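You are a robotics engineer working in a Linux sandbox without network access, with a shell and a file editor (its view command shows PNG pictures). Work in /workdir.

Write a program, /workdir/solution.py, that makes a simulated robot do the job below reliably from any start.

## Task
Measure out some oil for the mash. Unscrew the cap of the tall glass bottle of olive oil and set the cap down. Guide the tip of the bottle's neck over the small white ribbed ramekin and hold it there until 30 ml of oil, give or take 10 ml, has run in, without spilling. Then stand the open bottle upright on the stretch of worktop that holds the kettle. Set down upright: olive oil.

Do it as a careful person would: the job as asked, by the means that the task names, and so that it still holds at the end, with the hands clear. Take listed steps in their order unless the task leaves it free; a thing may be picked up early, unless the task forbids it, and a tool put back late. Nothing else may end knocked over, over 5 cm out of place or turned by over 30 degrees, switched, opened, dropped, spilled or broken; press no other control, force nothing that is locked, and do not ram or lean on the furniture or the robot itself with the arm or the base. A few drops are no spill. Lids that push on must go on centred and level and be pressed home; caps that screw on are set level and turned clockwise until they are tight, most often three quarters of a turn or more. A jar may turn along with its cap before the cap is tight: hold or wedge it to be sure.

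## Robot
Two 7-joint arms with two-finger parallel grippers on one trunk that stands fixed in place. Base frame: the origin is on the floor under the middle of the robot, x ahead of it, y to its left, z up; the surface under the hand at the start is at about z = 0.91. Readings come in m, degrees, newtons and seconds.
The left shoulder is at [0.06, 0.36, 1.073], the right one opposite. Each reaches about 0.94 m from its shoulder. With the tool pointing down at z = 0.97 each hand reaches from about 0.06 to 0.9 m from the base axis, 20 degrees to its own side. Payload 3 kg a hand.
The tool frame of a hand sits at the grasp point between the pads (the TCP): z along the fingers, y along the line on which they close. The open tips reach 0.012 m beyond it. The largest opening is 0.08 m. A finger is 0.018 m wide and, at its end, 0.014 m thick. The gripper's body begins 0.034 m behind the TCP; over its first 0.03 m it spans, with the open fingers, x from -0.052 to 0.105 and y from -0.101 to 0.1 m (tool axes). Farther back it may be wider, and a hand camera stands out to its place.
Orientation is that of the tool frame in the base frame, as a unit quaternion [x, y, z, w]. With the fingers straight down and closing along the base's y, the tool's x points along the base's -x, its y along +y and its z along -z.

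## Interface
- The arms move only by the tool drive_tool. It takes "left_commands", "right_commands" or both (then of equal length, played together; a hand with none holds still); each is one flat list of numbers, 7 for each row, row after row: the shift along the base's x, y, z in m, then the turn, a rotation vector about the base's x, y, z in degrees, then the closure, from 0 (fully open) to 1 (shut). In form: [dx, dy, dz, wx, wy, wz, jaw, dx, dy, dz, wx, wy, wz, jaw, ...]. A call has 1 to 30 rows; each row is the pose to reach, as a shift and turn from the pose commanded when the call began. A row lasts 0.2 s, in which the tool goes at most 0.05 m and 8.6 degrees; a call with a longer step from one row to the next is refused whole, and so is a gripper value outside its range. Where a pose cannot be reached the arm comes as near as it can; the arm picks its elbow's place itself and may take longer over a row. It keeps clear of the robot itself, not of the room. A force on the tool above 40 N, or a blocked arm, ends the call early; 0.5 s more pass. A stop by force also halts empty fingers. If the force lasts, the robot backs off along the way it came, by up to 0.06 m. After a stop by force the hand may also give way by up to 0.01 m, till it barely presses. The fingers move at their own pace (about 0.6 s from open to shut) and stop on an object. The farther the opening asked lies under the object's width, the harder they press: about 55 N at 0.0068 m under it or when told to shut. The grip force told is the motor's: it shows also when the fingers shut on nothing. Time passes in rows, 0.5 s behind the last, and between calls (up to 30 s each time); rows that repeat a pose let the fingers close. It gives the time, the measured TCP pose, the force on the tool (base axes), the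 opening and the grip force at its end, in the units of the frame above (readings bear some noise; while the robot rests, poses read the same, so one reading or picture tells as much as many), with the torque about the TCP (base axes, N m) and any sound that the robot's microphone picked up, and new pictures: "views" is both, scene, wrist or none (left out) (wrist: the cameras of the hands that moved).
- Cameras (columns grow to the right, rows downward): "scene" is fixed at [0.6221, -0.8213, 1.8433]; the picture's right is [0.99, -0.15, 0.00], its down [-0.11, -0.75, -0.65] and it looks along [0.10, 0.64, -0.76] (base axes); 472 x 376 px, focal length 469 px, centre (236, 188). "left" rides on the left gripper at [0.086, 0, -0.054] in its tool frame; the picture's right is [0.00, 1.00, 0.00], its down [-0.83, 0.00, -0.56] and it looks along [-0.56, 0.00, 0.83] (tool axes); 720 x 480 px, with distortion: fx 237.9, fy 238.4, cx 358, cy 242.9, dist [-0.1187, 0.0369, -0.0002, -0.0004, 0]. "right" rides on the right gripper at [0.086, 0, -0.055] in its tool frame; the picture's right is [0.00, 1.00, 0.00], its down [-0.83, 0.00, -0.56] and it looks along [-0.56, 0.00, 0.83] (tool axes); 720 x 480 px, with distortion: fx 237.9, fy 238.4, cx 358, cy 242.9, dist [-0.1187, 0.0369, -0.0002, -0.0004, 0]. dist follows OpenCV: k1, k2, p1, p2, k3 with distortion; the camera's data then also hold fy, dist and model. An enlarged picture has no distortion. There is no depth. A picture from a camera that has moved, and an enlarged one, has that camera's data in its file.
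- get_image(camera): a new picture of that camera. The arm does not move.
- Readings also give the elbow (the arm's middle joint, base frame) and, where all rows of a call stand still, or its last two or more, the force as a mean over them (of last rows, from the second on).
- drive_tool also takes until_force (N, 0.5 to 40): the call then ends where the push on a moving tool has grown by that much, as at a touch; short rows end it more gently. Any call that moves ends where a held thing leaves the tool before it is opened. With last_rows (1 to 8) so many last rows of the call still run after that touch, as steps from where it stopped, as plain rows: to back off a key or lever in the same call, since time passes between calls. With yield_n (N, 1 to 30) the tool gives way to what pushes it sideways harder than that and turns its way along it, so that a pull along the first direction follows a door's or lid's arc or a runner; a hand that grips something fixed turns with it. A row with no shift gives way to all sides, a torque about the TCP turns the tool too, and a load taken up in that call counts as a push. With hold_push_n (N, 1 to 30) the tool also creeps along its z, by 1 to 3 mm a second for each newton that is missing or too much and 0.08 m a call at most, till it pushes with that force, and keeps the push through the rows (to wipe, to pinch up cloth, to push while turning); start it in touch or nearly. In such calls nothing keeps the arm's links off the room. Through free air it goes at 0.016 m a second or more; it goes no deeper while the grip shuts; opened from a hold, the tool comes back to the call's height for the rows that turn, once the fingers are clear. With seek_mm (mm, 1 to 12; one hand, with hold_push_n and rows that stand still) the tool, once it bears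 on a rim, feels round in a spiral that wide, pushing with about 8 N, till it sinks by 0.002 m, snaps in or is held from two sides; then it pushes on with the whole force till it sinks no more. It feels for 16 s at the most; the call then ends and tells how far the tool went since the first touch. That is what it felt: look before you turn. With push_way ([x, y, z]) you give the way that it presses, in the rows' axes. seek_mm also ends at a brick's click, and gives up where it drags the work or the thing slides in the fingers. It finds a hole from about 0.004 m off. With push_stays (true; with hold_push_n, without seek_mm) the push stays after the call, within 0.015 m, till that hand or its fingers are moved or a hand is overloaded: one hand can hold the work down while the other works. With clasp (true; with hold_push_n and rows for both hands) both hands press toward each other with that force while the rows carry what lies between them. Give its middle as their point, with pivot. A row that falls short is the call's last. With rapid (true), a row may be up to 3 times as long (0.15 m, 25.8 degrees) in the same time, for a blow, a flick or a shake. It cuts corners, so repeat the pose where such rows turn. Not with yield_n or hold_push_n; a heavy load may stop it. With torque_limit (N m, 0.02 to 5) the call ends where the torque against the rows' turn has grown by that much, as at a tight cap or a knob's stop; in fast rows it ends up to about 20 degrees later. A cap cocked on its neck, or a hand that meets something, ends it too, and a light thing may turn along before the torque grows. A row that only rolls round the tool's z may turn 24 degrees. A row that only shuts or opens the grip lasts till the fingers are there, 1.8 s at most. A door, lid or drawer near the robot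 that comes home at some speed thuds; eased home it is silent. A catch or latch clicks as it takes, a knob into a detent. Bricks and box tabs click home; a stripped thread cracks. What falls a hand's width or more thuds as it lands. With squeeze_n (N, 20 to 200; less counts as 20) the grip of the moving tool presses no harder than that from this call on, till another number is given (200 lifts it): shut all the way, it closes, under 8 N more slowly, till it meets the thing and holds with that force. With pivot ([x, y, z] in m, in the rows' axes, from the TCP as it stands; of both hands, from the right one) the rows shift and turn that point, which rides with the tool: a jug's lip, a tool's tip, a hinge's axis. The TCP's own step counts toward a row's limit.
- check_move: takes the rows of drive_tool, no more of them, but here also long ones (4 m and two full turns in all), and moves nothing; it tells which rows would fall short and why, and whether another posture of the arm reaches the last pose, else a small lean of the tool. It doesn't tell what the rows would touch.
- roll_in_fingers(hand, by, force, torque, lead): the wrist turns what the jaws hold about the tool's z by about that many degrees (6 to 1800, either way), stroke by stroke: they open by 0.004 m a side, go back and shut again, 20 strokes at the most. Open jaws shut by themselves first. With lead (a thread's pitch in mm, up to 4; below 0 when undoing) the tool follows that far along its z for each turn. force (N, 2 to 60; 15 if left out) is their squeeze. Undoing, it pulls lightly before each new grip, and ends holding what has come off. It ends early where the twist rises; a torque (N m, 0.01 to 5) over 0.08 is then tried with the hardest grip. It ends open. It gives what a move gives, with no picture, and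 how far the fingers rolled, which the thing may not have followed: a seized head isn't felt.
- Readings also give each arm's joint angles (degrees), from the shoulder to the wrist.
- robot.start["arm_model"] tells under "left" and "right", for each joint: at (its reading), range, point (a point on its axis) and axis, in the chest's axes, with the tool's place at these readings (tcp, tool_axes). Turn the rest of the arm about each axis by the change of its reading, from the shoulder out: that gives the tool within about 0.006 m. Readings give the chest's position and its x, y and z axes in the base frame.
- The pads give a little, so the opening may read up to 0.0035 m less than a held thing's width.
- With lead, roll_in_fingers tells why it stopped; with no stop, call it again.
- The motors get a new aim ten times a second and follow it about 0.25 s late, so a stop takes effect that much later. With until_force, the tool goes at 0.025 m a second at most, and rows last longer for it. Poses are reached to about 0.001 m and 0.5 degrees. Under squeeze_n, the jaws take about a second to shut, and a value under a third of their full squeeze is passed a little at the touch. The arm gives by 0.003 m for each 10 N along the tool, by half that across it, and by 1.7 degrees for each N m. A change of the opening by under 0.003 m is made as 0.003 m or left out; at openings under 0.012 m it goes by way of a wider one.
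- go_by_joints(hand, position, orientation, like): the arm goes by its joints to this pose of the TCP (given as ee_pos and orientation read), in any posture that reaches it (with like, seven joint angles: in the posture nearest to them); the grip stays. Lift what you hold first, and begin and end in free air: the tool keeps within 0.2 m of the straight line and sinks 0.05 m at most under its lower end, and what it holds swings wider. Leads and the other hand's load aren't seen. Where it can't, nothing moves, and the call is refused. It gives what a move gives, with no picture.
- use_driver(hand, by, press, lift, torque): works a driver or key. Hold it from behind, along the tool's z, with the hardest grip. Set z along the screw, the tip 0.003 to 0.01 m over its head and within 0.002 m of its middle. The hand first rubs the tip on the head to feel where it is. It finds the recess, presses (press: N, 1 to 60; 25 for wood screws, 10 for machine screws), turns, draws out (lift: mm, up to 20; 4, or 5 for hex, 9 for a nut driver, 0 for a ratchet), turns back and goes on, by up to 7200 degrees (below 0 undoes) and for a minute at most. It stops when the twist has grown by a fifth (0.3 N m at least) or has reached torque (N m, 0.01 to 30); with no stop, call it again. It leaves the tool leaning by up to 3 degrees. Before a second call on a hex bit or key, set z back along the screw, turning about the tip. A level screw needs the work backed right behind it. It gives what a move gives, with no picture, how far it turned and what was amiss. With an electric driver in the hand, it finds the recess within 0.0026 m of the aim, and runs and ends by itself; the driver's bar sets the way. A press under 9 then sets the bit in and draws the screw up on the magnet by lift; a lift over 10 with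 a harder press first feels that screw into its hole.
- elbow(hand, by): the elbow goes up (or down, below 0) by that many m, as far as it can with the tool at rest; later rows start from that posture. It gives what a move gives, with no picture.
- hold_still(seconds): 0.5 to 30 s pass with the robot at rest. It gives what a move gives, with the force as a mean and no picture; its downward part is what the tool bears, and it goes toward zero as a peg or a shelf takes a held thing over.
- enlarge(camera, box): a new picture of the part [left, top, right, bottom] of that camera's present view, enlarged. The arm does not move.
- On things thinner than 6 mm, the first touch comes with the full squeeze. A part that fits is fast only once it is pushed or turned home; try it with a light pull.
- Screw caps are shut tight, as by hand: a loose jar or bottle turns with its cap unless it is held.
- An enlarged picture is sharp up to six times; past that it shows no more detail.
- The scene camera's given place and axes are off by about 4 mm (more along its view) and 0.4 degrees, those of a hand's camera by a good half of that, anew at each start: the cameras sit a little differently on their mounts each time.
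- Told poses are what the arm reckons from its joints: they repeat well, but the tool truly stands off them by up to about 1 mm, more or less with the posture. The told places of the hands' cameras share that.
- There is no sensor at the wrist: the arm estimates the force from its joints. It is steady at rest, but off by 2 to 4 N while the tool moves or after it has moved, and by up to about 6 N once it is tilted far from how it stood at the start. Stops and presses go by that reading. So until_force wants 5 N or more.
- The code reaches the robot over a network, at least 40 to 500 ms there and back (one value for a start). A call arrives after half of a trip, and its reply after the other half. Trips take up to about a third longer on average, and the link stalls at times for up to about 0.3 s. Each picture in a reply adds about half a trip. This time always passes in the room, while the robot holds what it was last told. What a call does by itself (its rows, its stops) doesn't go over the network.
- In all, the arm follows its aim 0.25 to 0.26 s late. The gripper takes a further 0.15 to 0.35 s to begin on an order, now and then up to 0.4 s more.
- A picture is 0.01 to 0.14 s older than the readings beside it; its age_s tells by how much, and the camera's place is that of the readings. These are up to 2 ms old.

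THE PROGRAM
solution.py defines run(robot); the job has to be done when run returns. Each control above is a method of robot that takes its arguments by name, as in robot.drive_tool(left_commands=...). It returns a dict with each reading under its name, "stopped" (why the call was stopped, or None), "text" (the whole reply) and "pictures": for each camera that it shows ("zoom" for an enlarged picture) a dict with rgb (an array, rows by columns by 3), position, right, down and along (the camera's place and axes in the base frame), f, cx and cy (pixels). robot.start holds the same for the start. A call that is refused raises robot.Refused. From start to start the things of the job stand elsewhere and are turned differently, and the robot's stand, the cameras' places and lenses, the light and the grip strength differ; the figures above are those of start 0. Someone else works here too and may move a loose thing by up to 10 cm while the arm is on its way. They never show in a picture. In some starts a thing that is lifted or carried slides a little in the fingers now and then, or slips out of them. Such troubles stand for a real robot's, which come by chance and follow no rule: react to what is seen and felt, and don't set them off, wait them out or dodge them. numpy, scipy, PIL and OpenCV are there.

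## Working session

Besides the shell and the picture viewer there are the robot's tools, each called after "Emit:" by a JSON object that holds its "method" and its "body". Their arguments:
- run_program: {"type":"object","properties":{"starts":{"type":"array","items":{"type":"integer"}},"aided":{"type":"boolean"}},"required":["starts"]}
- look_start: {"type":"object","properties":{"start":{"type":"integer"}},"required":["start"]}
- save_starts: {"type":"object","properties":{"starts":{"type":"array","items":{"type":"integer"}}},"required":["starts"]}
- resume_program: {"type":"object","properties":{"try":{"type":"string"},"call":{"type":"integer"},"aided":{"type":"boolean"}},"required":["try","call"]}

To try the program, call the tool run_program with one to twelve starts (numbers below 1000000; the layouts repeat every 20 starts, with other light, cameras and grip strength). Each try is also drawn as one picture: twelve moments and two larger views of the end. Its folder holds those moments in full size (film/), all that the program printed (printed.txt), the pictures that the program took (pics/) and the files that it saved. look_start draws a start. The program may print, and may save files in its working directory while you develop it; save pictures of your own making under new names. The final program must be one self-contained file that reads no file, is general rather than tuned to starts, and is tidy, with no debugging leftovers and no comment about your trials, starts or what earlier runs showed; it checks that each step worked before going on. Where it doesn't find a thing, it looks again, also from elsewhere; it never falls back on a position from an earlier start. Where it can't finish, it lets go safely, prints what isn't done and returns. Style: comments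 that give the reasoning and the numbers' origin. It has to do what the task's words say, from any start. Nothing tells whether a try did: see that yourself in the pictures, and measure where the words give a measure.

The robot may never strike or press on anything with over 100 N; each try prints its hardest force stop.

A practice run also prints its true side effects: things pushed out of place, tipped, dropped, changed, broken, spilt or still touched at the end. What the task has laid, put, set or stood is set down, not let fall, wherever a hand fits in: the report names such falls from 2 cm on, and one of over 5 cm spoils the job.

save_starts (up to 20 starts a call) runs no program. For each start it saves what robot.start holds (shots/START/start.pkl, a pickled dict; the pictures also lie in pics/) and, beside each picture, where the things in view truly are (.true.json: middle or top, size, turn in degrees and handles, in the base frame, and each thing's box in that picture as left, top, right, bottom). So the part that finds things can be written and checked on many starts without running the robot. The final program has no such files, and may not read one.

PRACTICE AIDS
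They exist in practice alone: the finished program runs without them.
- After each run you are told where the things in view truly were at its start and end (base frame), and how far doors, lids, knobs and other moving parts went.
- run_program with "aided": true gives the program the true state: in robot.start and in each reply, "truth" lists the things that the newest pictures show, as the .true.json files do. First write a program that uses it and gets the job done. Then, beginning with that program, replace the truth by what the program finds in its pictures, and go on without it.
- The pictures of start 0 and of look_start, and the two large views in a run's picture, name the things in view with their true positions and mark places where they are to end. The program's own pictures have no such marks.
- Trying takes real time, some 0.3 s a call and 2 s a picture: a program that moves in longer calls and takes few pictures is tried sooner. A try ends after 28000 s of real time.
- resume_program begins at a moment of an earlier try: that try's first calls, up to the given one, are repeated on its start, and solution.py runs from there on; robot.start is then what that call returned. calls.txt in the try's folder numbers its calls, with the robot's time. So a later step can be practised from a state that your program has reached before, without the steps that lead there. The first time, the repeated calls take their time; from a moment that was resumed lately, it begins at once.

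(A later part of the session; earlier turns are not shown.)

View /workdir/dev/m_scene0.png

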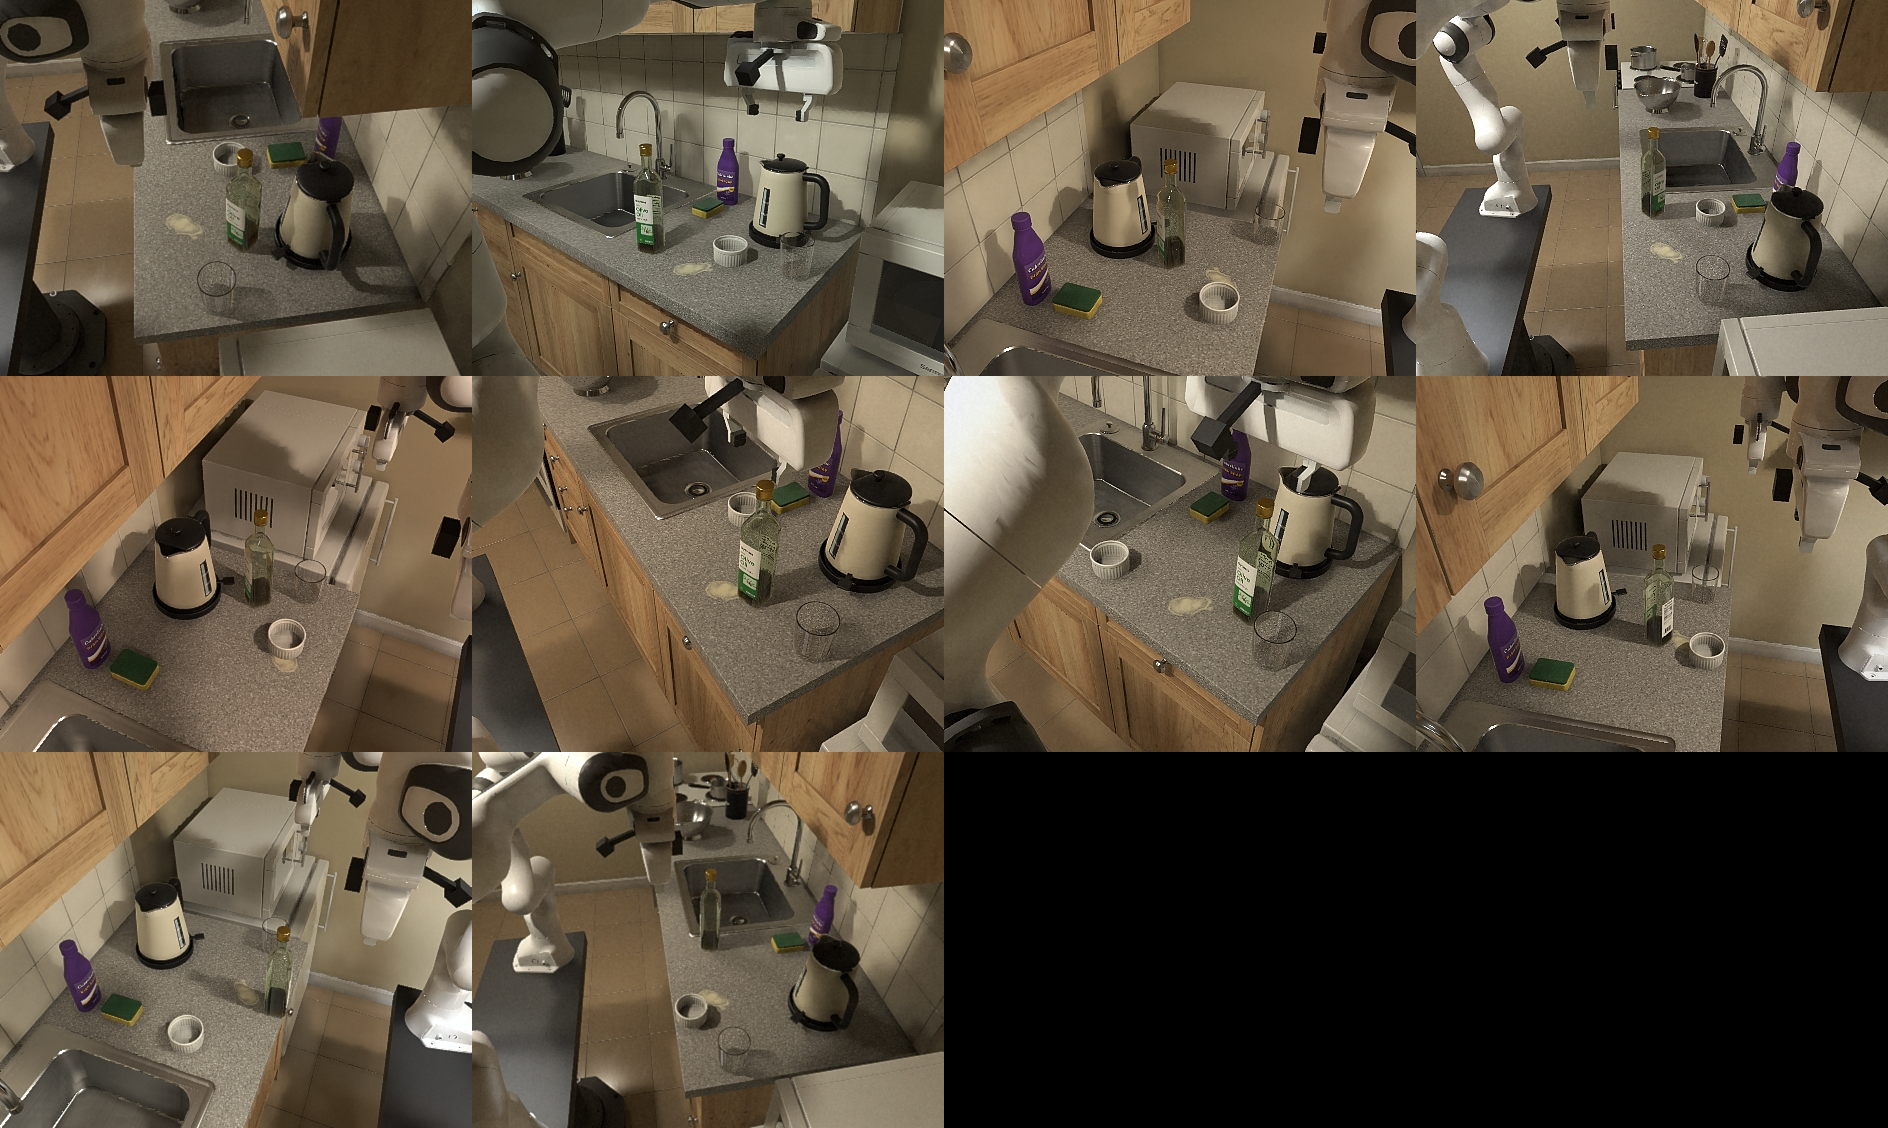

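View /workdir/dev/m_scene1.png

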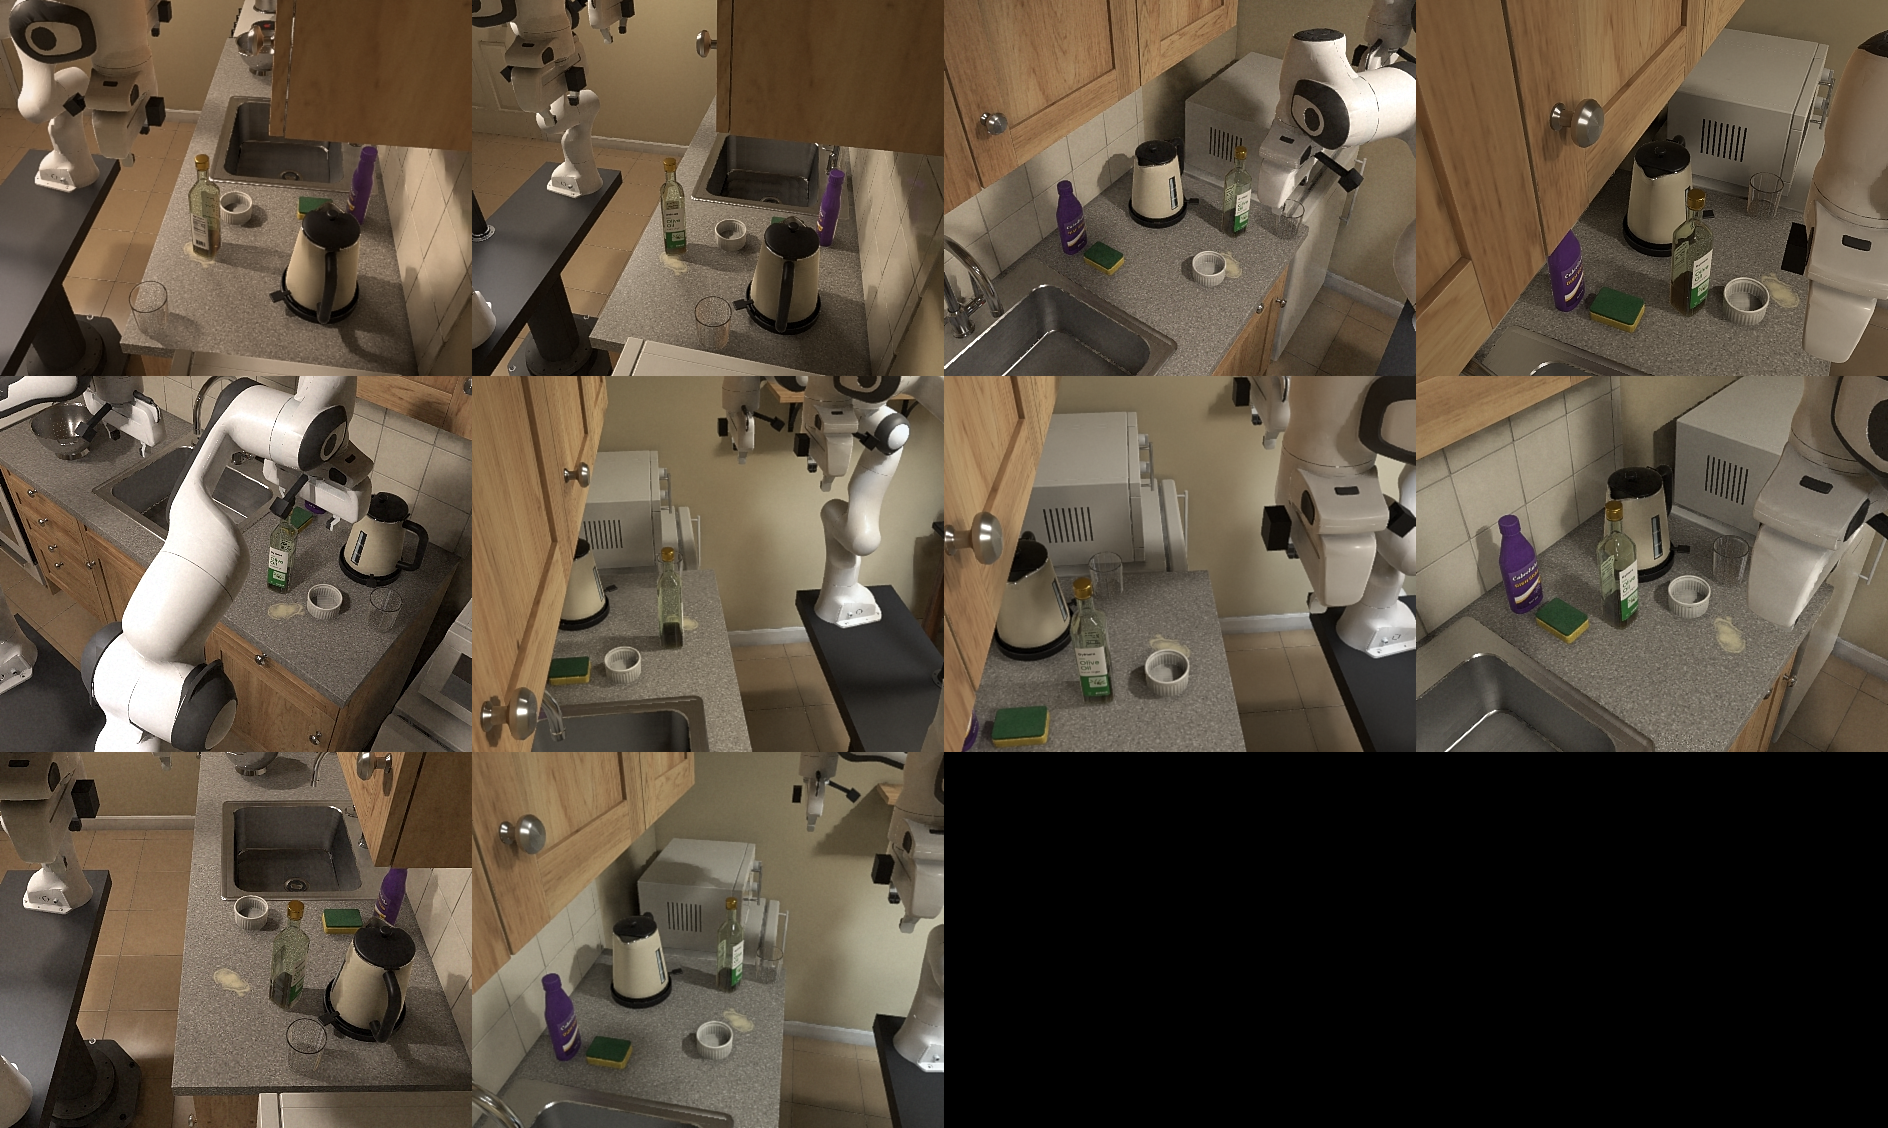

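View /workdir/dev/m_right0.png

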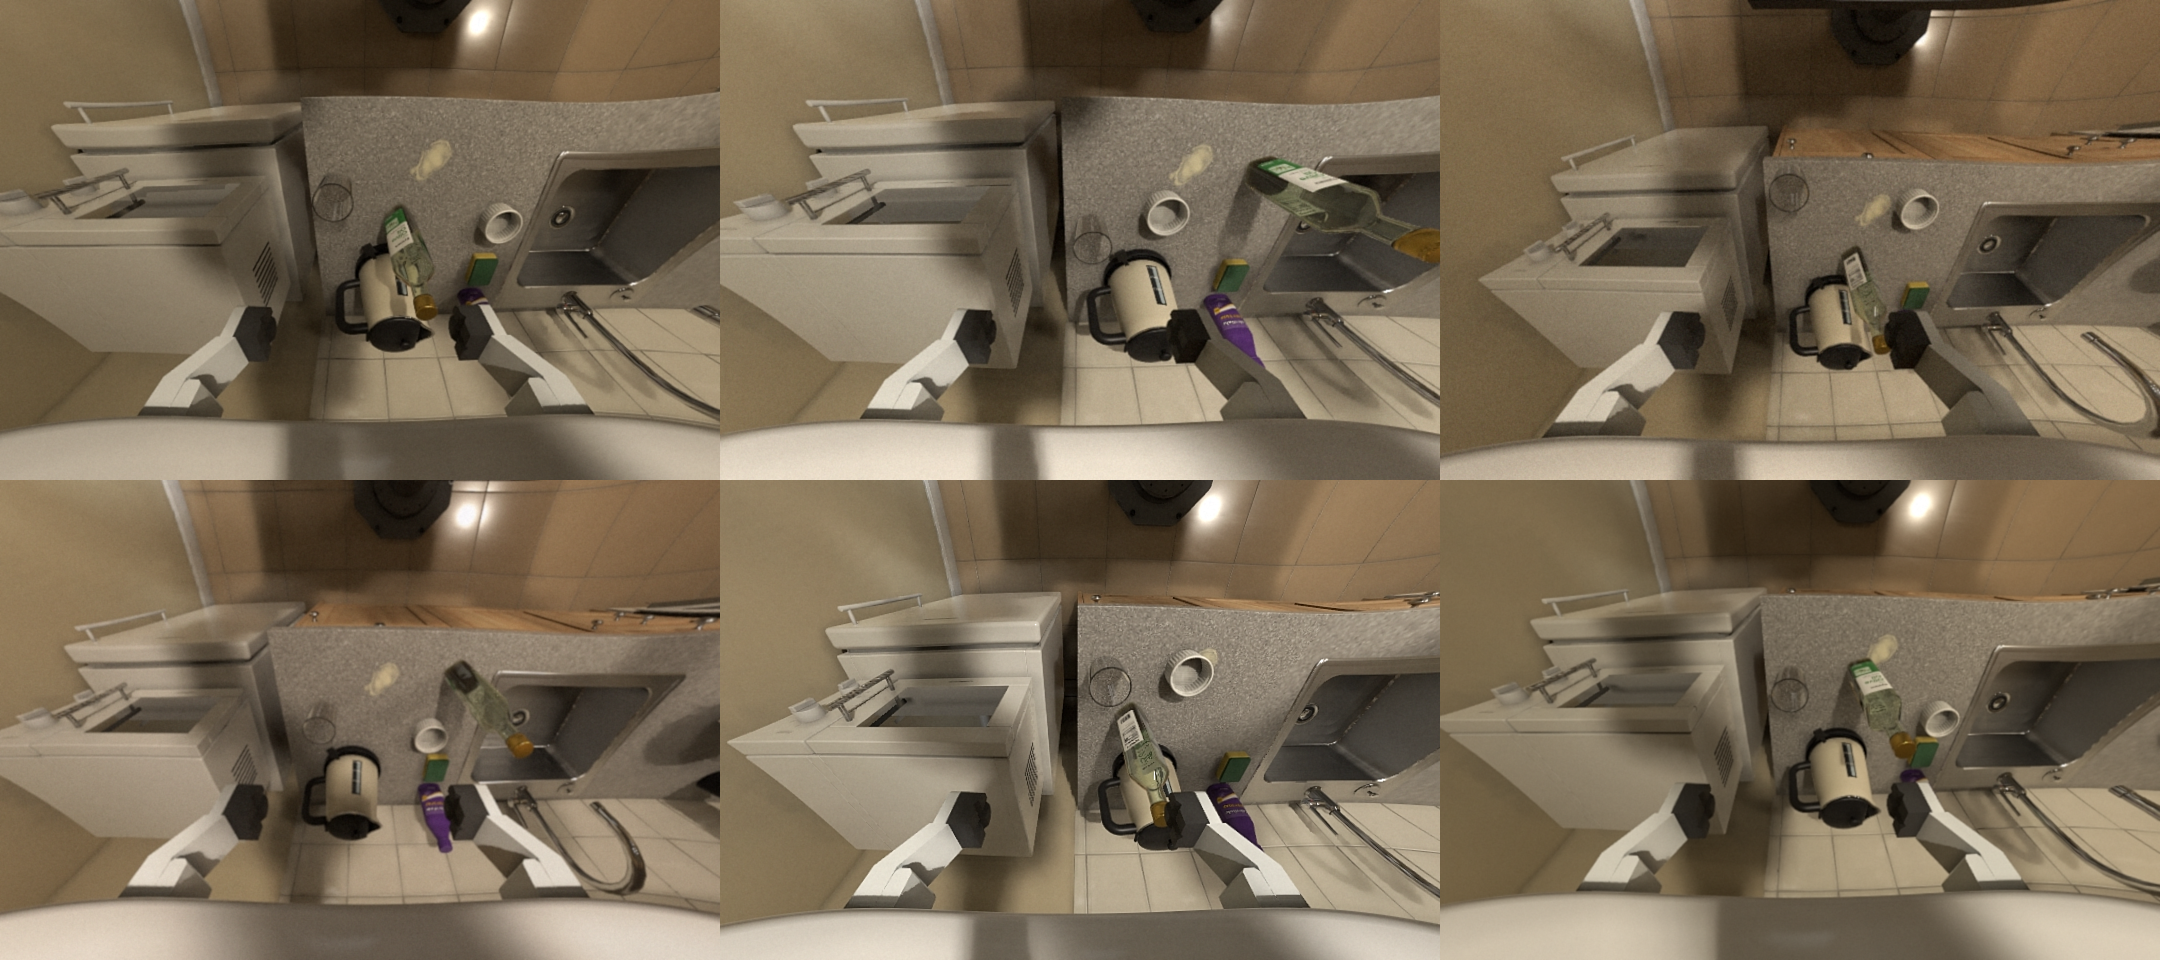

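View /workdir/dev/m_left1.png

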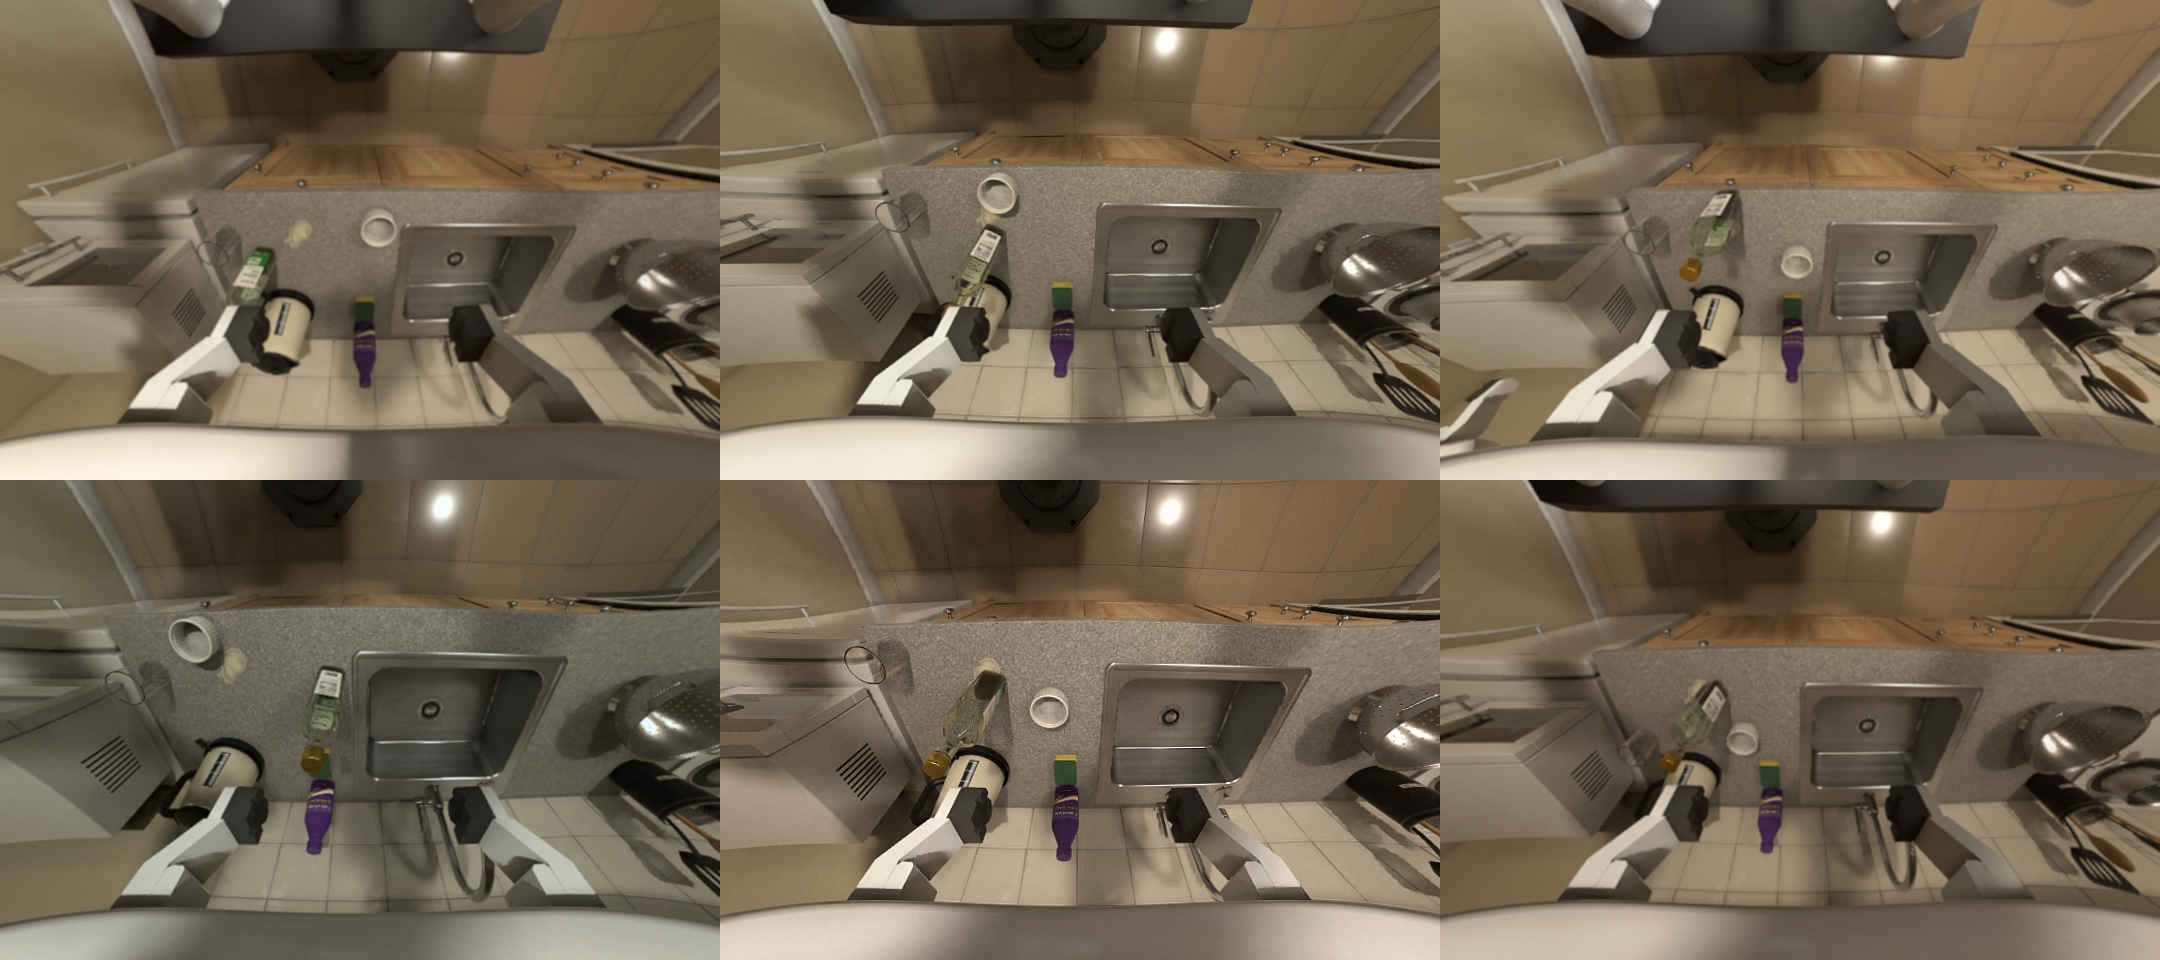

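```bash
cd /workdir; python3 -c "
import pickle,json,numpy as np
for i in range(20):
    s=pickle.load(open(f'shots/{i}/start.pkl','rb'))
    p=s['pictures']['right']; q=s['pictures']['left']
    print(i,p['rgb'].shape,p['f'],p['cx'],p['cy'],p.get('dist'),p.get('model'),np.round(p['position']-s['right_ee_pos'],3),p['along'], q['f'], s['right_orientation'], s['left_orientation'])
    print('     ',s['left_joint angles'],s['right_joint angles'])
"; cat pics/* 2>/dev/null | head -0; ls pics
```

```text
0 (480, 720, 3) 237.9 358.0 242.9 [-0.1187  0.0369 -0.0002 -0.0004  0.    ] radial [-0.085 -0.001  0.054] [ 5.620e-01 -3.000e-04 -8.271e-01] 237.9 [0.0, 1.0, 0.0, 0.0] [0.0, 1.0, 0.0, 0.0]
      [30.4, -8.0, 9.5, 78.6, 1.3, 109.3, 40.2] [5.5, -4.8, 1.5, 80.7, 0.1, 104.1, 7.0]
1 (480, 720, 3) 237.9 358.0 242.9 [-0.1187  0.0369 -0.0002 -0.0004  0.    ] radial [-0.087 -0.001  0.053] [ 0.5629 -0.0018 -0.8265] 237.9 [-0.001, 1.0, -0.001, 0.0] [0.0, 1.0, 0.0, 0.0]
      [33.1, -19.1, 8.5, 83.3, 3.1, 115.6, 42.4] [-5.5, -6.7, -2.1, 87.2, -0.3, 99.5, -7.8]
2 (480, 720, 3) 237.9 358.0 242.9 [-0.1187  0.0369 -0.0002 -0.0004  0.    ] radial [-0.086  0.     0.054] [ 5.648e-01  2.000e-04 -8.252e-01] 237.9 [0.0, 1.0, 0.0, 0.0] [0.0, 1.0, 0.0, 0.0]
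      [29.8, -11.8, 8.9, 86.7, 1.9, 105.0, 39.0] [2.9, -26.2, -4.3, 97.4, -2.0, 108.7, -1.6]
3 (480, 720, 3) 237.9 358.0 242.9 [-0.1187  0.0369 -0.0002 -0.0004  0.    ] radial [-0.085  0.001  0.054] [ 5.627e-01  6.000e-04 -8.266e-01] 237.9 [0.001, 1.0, 0.001, 0.0] [-0.001, 1.0, 0.0, 0.0]
      [7.1, -19.9, 9.8, 91.6, 3.5, 108.1, 17.4] [9.3, -16.9, 9.4, 86.8, 3.0, 109.9, 19.4]
4 (480, 720, 3) 237.9 358.0 242.9 [-0.1187  0.0369 -0.0002 -0.0004  0.    ] radial [-0.087  0.     0.054] [ 0.5612  0.0009 -0.8277] 237.9 [0.0, 1.0, 0.0, -0.001] [0.0, 1.0, 0.0, 0.0]
      [42.1, -10.2, 6.8, 76.5, 1.3, 113.7, 49.4] [5.2, -15.9, -4.2, 95.4, -1.2, 100.5, 1.0]
5 (480, 720, 3) 237.9 358.0 242.9 [-0.1187  0.0369 -0.0002 -0.0004  0.    ] radial [-0.086 -0.     0.054] [ 0.5634  0.001  -0.8262] 237.9 [0.0, 1.0, 0.0, 0.0] [0.0, 1.0, -0.001, 0.0]
      [20.3, -17.7, 8.7, 81.5, 3.0, 115.9, 29.9] [5.3, -9.0, 3.9, 80.8, 0.7, 108.1, 9.3]
6 (480, 720, 3) 237.9 358.0 242.9 [-0.1187  0.0369 -0.0002 -0.0004  0.    ] radial [-0.086 -0.001  0.054] [ 5.619e-01  1.000e-04 -8.272e-01] 237.9 [0.001, 1.0, 0.0, 0.0] [0.001, 1.0, 0.0, 0.0]
      [41.8, -11.4, 7.1, 79.7, 1.5, 111.6, 49.2] [4.5, -17.4, -4.0, 83.0, -1.3, 114.4, 0.3]
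7 (480, 720, 3) 237.9 358.0 242.9 [-0.1187  0.0369 -0.0002 -0.0004  0.    ] radial [-0.087  0.     0.054] [ 0.5605  0.0012 -0.8282] 237.9 [0.0, 1.0, 0.0, -0.001] [0.001, 1.0, -0.001, 0.0]
      [32.5, -10.2, 5.2, 77.9, 1.0, 112.2, 37.9] [5.1, -21.3, -3.3, 100.1, -1.2, 101.2, 1.8]
8 (480, 720, 3) 237.9 358.0 242.9 [-0.1187  0.0369 -0.0002 -0.0004  0.    ] radial [-0.085  0.     0.054] [ 5.651e-01 -3.000e-04 -8.250e-01] 237.9 [0.0, 1.0, 0.0, 0.0] [0.001, 1.0, 0.0, 0.0]
      [34.4, -13.0, 10.8, 77.3, 2.7, 115.4, 46.1] [3.6, -11.6, 2.7, 84.9, 0.6, 106.7, 6.5]
9 (480, 720, 3) 237.9 358.0 242.9 [-0.1187  0.0369 -0.0002 -0.0004  0.    ] radial [-0.086  0.001  0.054] [ 5.623e-01 -5.000e-04 -8.270e-01] 237.9 [0.002, 1.0, 0.0, 0.0] [0.0, 1.0, -0.001, 0.0]
      [12.1, -10.6, 6.6, 84.4, 1.4, 106.2, 19.0] [22.1, -8.4, 6.4, 81.8, 0.9, 106.5, 28.9]
10 (480, 720, 3) 237.9 358.0 242.9 [-0.1187  0.0369 -0.0002 -0.0004  0.    ] radial [-0.085  0.001  0.054] [ 0.5614 -0.001  -0.8275] 237.9 [0.0, 1.0, 0.0, 0.0] [0.0, 1.0, 0.0, 0.0]
      [19.7, -8.7, 8.7, 83.2, 1.4, 105.5, 28.6] [9.8, -6.4, 4.9, 85.6, 0.5, 100.8, 14.8]
11 (480, 720, 3) 237.9 358.0 242.9 [-0.1187  0.0369 -0.0002 -0.0004  0.    ] radial [-0.086  0.     0.054] [ 0.5607 -0.0015 -0.8281] 237.9 [0.0, 1.0, 0.0, -0.001] [-0.001, 1.0, 0.0, 0.001]
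      [21.5, -14.8, 9.9, 79.3, 2.7, 115.2, 32.3] [7.0, -22.4, 8.3, 94.3, 3.3, 108.0, 15.6]
12 (480, 720, 3) 237.9 358.0 242.9 [-0.1187  0.0369 -0.0002 -0.0004  0.    ] radial [-0.085 -0.     0.054] [ 0.563  -0.0014 -0.8264] 237.9 [0.001, 1.0, 0.0, 0.001] [0.001, 1.0, 0.0, 0.0]
      [23.1, -14.7, 10.6, 84.6, 2.9, 109.9, 34.3] [2.3, -25.8, 5.8, 89.9, 2.8, 115.8, 8.8]
13 (480, 720, 3) 237.9 358.0 242.9 [-0.1187  0.0369 -0.0002 -0.0004  0.    ] radial [-0.087  0.     0.053] [ 5.623e-01 -1.000e-04 -8.269e-01] 237.9 [0.0, 1.0, 0.0, 0.0] [0.0, 1.0, 0.0, 0.001]
      [11.3, -3.2, 7.9, 82.9, 0.4, 100.2, 19.2] [3.8, -23.4, 3.8, 92.1, 1.6, 111.3, 7.8]
14 (480, 720, 3) 237.9 358.0 242.9 [-0.1187  0.0369 -0.0002 -0.0004  0.    ] radial [-0.087  0.001  0.054] [ 0.5619 -0.0011 -0.8272] 237.9 [0.001, 1.0, 0.0, -0.001] [0.0, 1.0, 0.0, 0.0]
      [26.6, -12.1, 9.2, 80.7, 2.0, 111.2, 36.3] [4.9, -14.3, 2.8, 86.9, 0.7, 107.5, 7.9]
15 (480, 720, 3) 237.9 358.0 242.9 [-0.1187  0.0369 -0.0002 -0.0004  0.    ] radial [-0.086  0.001  0.054] [ 0.5612 -0.0023 -0.8277] 237.9 [0.0, 1.0, 0.0, -0.001] [-0.001, 1.0, -0.001, 0.0]
      [33.8, -16.0, 9.0, 79.1, 2.9, 116.6, 44.0] [9.4, -16.9, 10.2, 88.5, 3.1, 108.2, 20.0]
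16 (480, 720, 3) 237.9 358.0 242.9 [-0.1187  0.0369 -0.0002 -0.0004  0.    ] radial [-0.085 -0.001  0.053] [ 5.612e-01 -6.000e-04 -8.277e-01] 237.9 [0.0, 1.0, 0.0, -0.001] [0.0, 1.0, 0.0, 0.0]
      [21.1, -9.1, 6.0, 80.4, 1.0, 108.7, 27.3] [8.1, -17.7, 9.3, 86.4, 3.1, 111.1, 18.1]
17 (480, 720, 3) 237.9 358.0 242.9 [-0.1187  0.0369 -0.0002 -0.0004  0.    ] radial [-0.084  0.001  0.054] [ 5.608e-01 -3.000e-04 -8.279e-01] 237.9 [0.001, 1.0, 0.0, -0.001] [0.0, 1.0, 0.0, 0.0]
      [25.1, -14.0, 10.0, 85.1, 2.5, 108.7, 35.7] [5.5, -24.4, 7.5, 95.1, 3.3, 109.1, 13.5]
18 (480, 720, 3) 237.9 358.0 242.9 [-0.1187  0.0369 -0.0002 -0.0004  0.    ] radial [-0.085 -0.001  0.053] [ 5.622e-01 -4.000e-04 -8.270e-01] 237.9 [0.001, 1.0, 0.0, 0.0] [0.0, 1.0, 0.0, 0.0]
      [25.6, -5.7, 6.2, 82.0, 0.6, 103.8, 31.9] [3.0, -27.7, 4.1, 91.7, 2.1, 115.9, 7.6]
19 (480, 720, 3) 237.9 358.0 242.9 [-0.1187  0.0369 -0.0002 -0.0004  0.    ] radial [-0.087  0.     0.053] [ 5.625e-01 -2.000e-04 -8.268e-01] 237.9 [0.001, 1.0, 0.0, 0.0] [0.0, 1.0, -0.001, 0.0]
      [42.4, -12.0, 7.6, 84.8, 1.7, 107.0, 50.4] [-6.3, -17.3, -4.4, 89.8, -1.4, 107.5, -10.8]
```

```bash
cd /workdir; cat > dev/common.py <<'E'
import pickle,json,numpy as np,cv2
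from PIL import Image
def load(i):
    s=pickle.load(open(f'/workdir/shots/{i}/start.pkl','rb'))
    th={}
    for c in ['scene','left','right']:
        for t in json.load(open(f'/workdir/shots/{i}/pics/000_{c}.true.json'))['things']:
            th.setdefault(t['name'],t)
    return s,th
def proj(p,P):
    P=np.asarray(P,float); d=P-np.asarray(p['position'])
    z=d@np.asarray(p['along']); x=d@np.asarray(p['right'])/z; y=d@np.asarray(p['down'])/z
    if p.get('dist') is not None:
        k1,k2,p1,p2,k3=p['dist']; r=x*x+y*y; g=1+k1*r+k2*r*r+k3*r**3
        x,y=x*g+2*p1*x*y+p2*(r+2*x*x), y*g+p1*(r+2*y*y)+2*p2*x*y
    return np.stack([p['cx']+p['f']*x,p['cy']+p.get('fy',p['f'])*y],-1)
def ray(p,uv):
    uv=np.asarray(uv,float)
    x=(uv[...,0]-p['cx'])/p['f']; y=(uv[...,1]-p['cy'])/p.get('fy',p['f'])
    if p.get('dist') is not None:
        k1,k2,p1,p2,k3=p['dist']; a,b=x.copy(),y.copy()
        for _ in range(30):
            r=a*a+b*b; g=1+k1*r+k2*r*r+k3*r**3
            a,b=(x-2*p1*a*b-p2*(r+2*a*a))/g,(y-p1*(r+2*b*b)-2*p2*a*b)/g
        x,y=a,b
    d=x[...,None]*np.asarray(p['right'])+y[...,None]*np.asarray(p['down'])+np.asarray(p['along'])
    return d/np.linalg.norm(d,axis=-1,keepdims=True)
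def tri(os,ds):
    A=np.zeros((3,3));b=np.zeros(3)
    for o,d in zip(os,ds):
        M=np.eye(3)-np.outer(d,d);A+=M;b+=M@o
    x=np.linalg.solve(A,b)
    return x,[float(np.linalg.norm(np.cross(x-o,d))) for o,d in zip(os,ds)]
def box(img,p,lo,hi,col,s=1):
    for a in range(3):
        for i in (0,1):
            for j in (0,1):
                P=np.zeros((30,3)); b,c=[k for k in range(3) if k!=a]
                P[:,a]=np.linspace(lo[a],hi[a],30);P[:,b]=(lo,hi)[i][b];P[:,c]=(lo,hi)[j][c]
                ok=((P-p['position'])@p['along'])>0.1
                if ok.sum()>1: cv2.polylines(img,[np.clip(proj(p,P[ok])*s,-1e4,1e4).astype(np.int32)],False,col,1)
E
python3 -c "
import sys;sys.path.insert(0,'dev')
from common import *
W=Image.new('RGB',(472*4,376*4))
for k,i in enumerate([1,2,3,19]):
    s,th=load(i); W.paste(Image.fromarray(s['pictures']['scene']['rgb']).resize((944,752),Image.BICUBIC),((k%2)*944,(k//2)*752))
W.save('dev/a.png')"
```

```text
(no output)
```

View /workdir/dev/a.png

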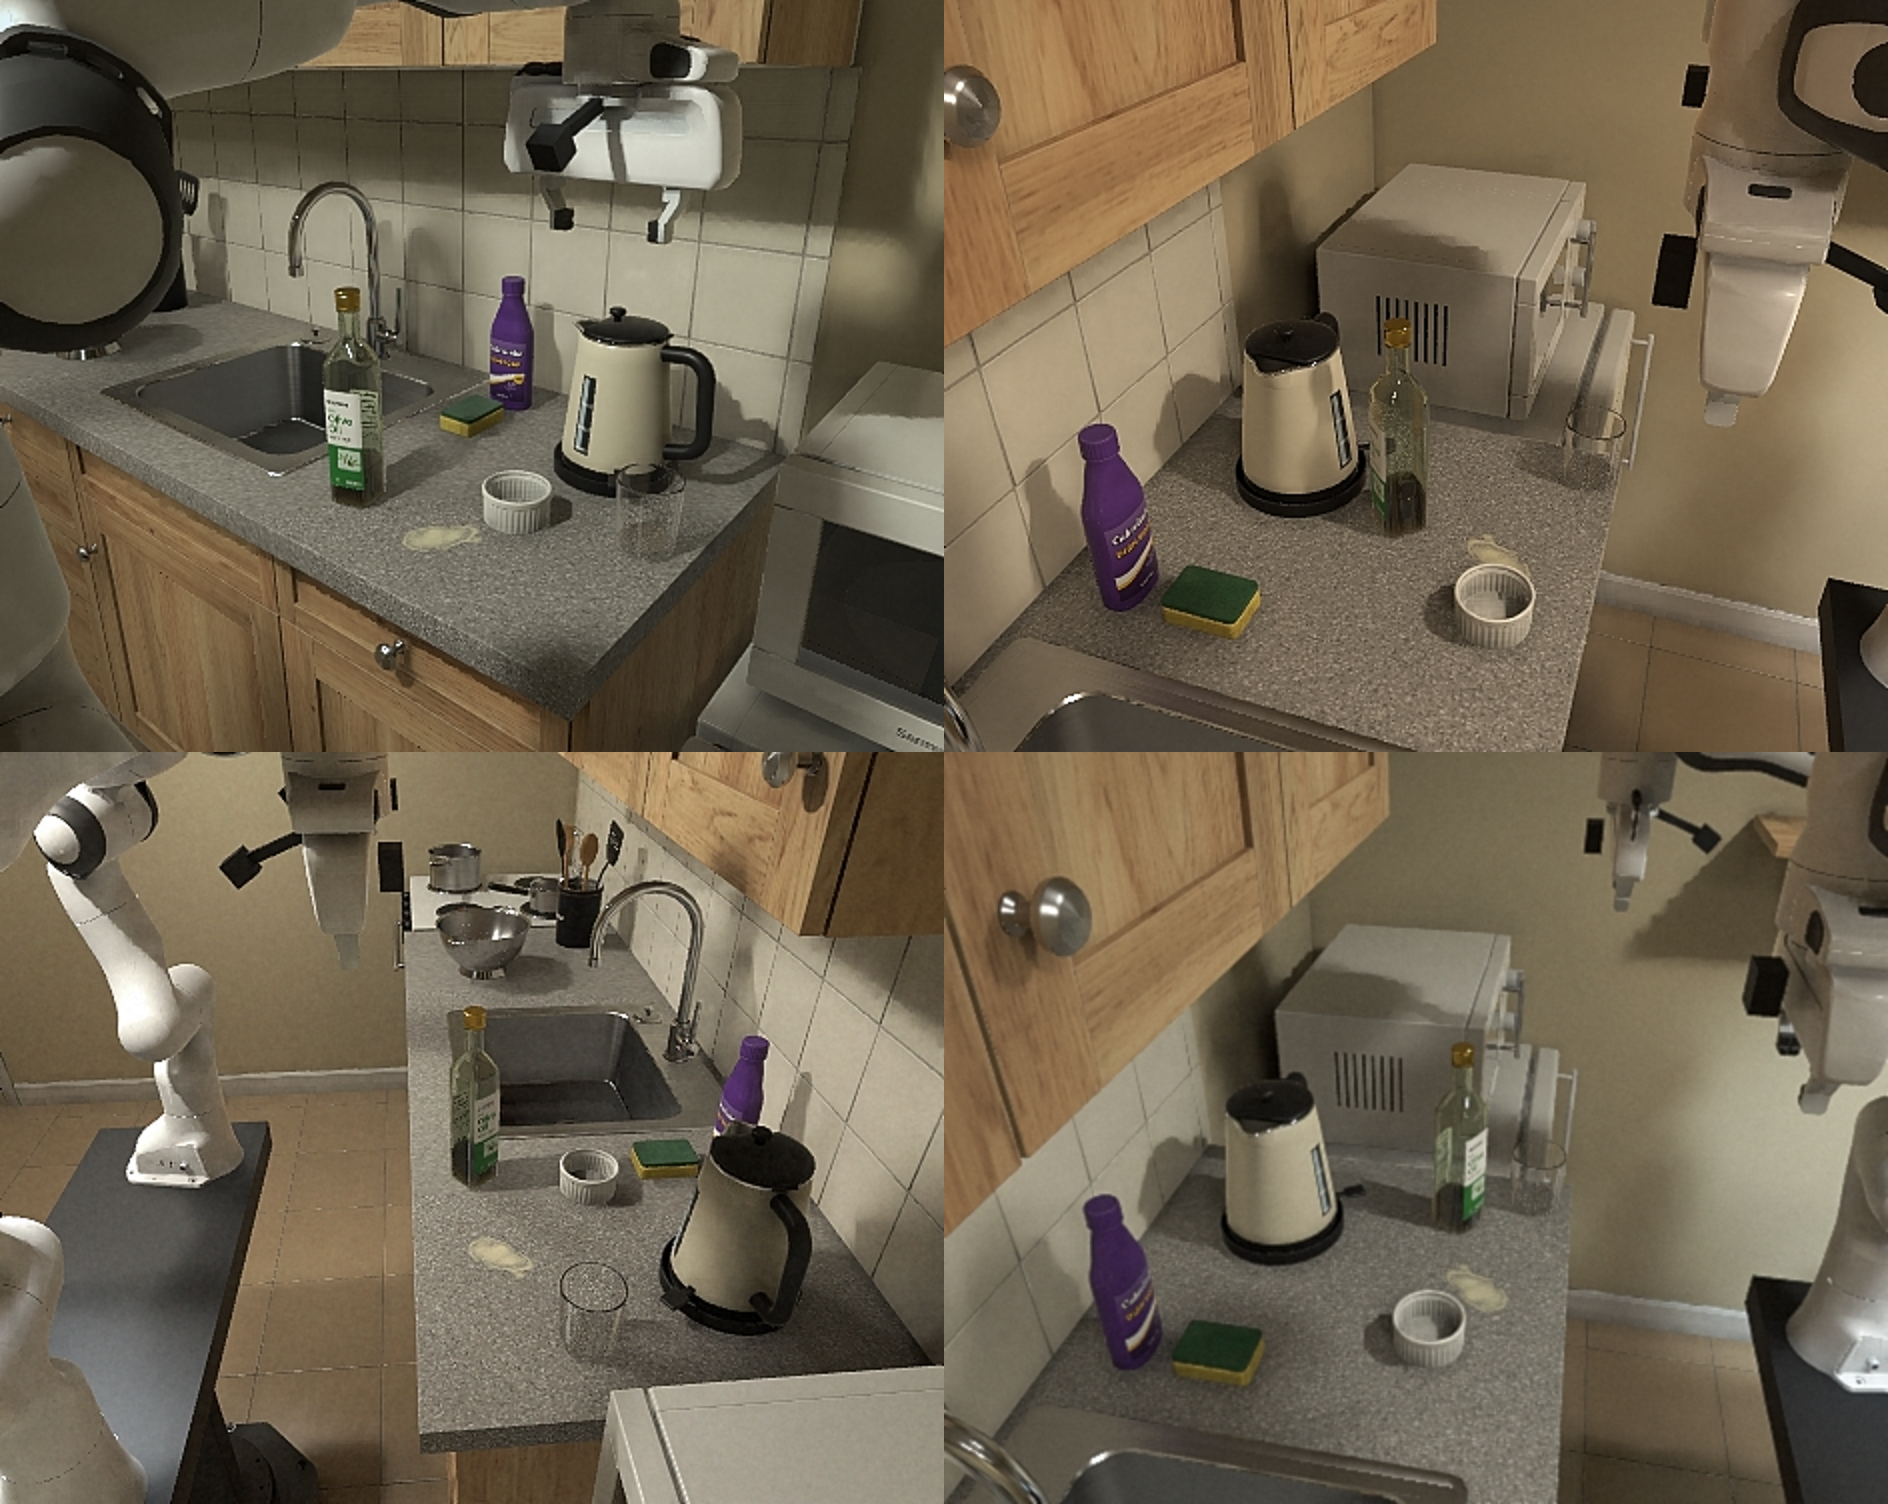

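```bash
cd /workdir; python3 -c "
import sys;sys.path.insert(0,'dev')
from common import *
ids=[1,2,3,19]
S=[load(i) for i in ids]
def T(name,pts):
    os=[];ds=[]
    for (u,v) in pts:
        k=(u>=944)+2*(v>=752); s,th=S[k]; p=s['pictures']['scene']
        yw=th['right kitchen unit worktop']['top'][1]
        os.append(p['position']-[0,yw,0]); ds.append(ray(p,[(u%944)/2,(v%752)/2]))
    if len(pts)==1:
        x=os[0]+ds[0]*(0.91-os[0][2])/ds[0][2]; print(name,x.round(3)); return
    x,e=tri(os,ds);print(name,x.round(3),np.round(e,3))
T('cup corner',[(755,66),(1436,42),(799,935),(1389,813)])
T('micro top front left',[(780,458),(1537,279),(611,1392),(1485,1030)])
T('micro top back left',[(880,363),(1318,246),(1277,1010)])
T('tap tip',[(295,275),(594,965)])
T('tap top',[(340,183),(660,882)])
T('purple top',[(514,279),(1098,430),(755,1041),(1103,1200)])
T('kettle knob',[(617,311),(1287,332),(762,1133),(1268,1092)])
T('sponge',[(472,407),(1211,588),(665,1153),(1218,1340)])
T('worktop corner',[(568,688)]);T('worktop corner',[(420,1434)]);T('back corner',[(785,455)]);T('sink corner',[(275,473)]);T('sink corner',[(1020,638)]);T('stain',[(440,537)]);T('stain',[(497,1255)])
T('knob',[(970,103),(1062,914)])
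T('knob',[(785,765),(0,0)])
"
```

```text
cup corner [ 0.769 -0.254  1.467] [0.012 0.004 0.005 0.015]
micro top front left [ 0.642 -0.372  1.123] [0.009 0.008 0.006 0.01 ]
micro top back left [ 0.99  -0.369  1.128] [0.013 0.009 0.012]
tap tip [0.849 0.593 1.106] [0.001 0.001]
tap top [0.952 0.574 1.265] [0.002 0.002]
purple top [0.993 0.189 1.143] [0.013 0.008 0.005 0.011]
kettle knob [ 0.894 -0.058  1.153] [0.011 0.007 0.007 0.012]
sponge [0.886 0.187 0.948] [0.015 0.009 0.006 0.011]
worktop corner [ 0.469 -0.254  0.91 ]
worktop corner [ 0.478 -0.264  0.91 ]
back corner [ 1.091 -0.242  0.91 ]
sink corner [0.564 0.309 0.91 ]
sink corner [1.082 0.292 0.91 ]
stain [0.588 0.012 0.91 ]
stain [0.595 0.009 0.91 ]
knob [0.723 0.524 1.584] [0.002 0.002]
knob [ 0.254 -0.588  1.547] [0.302 0.302]
```

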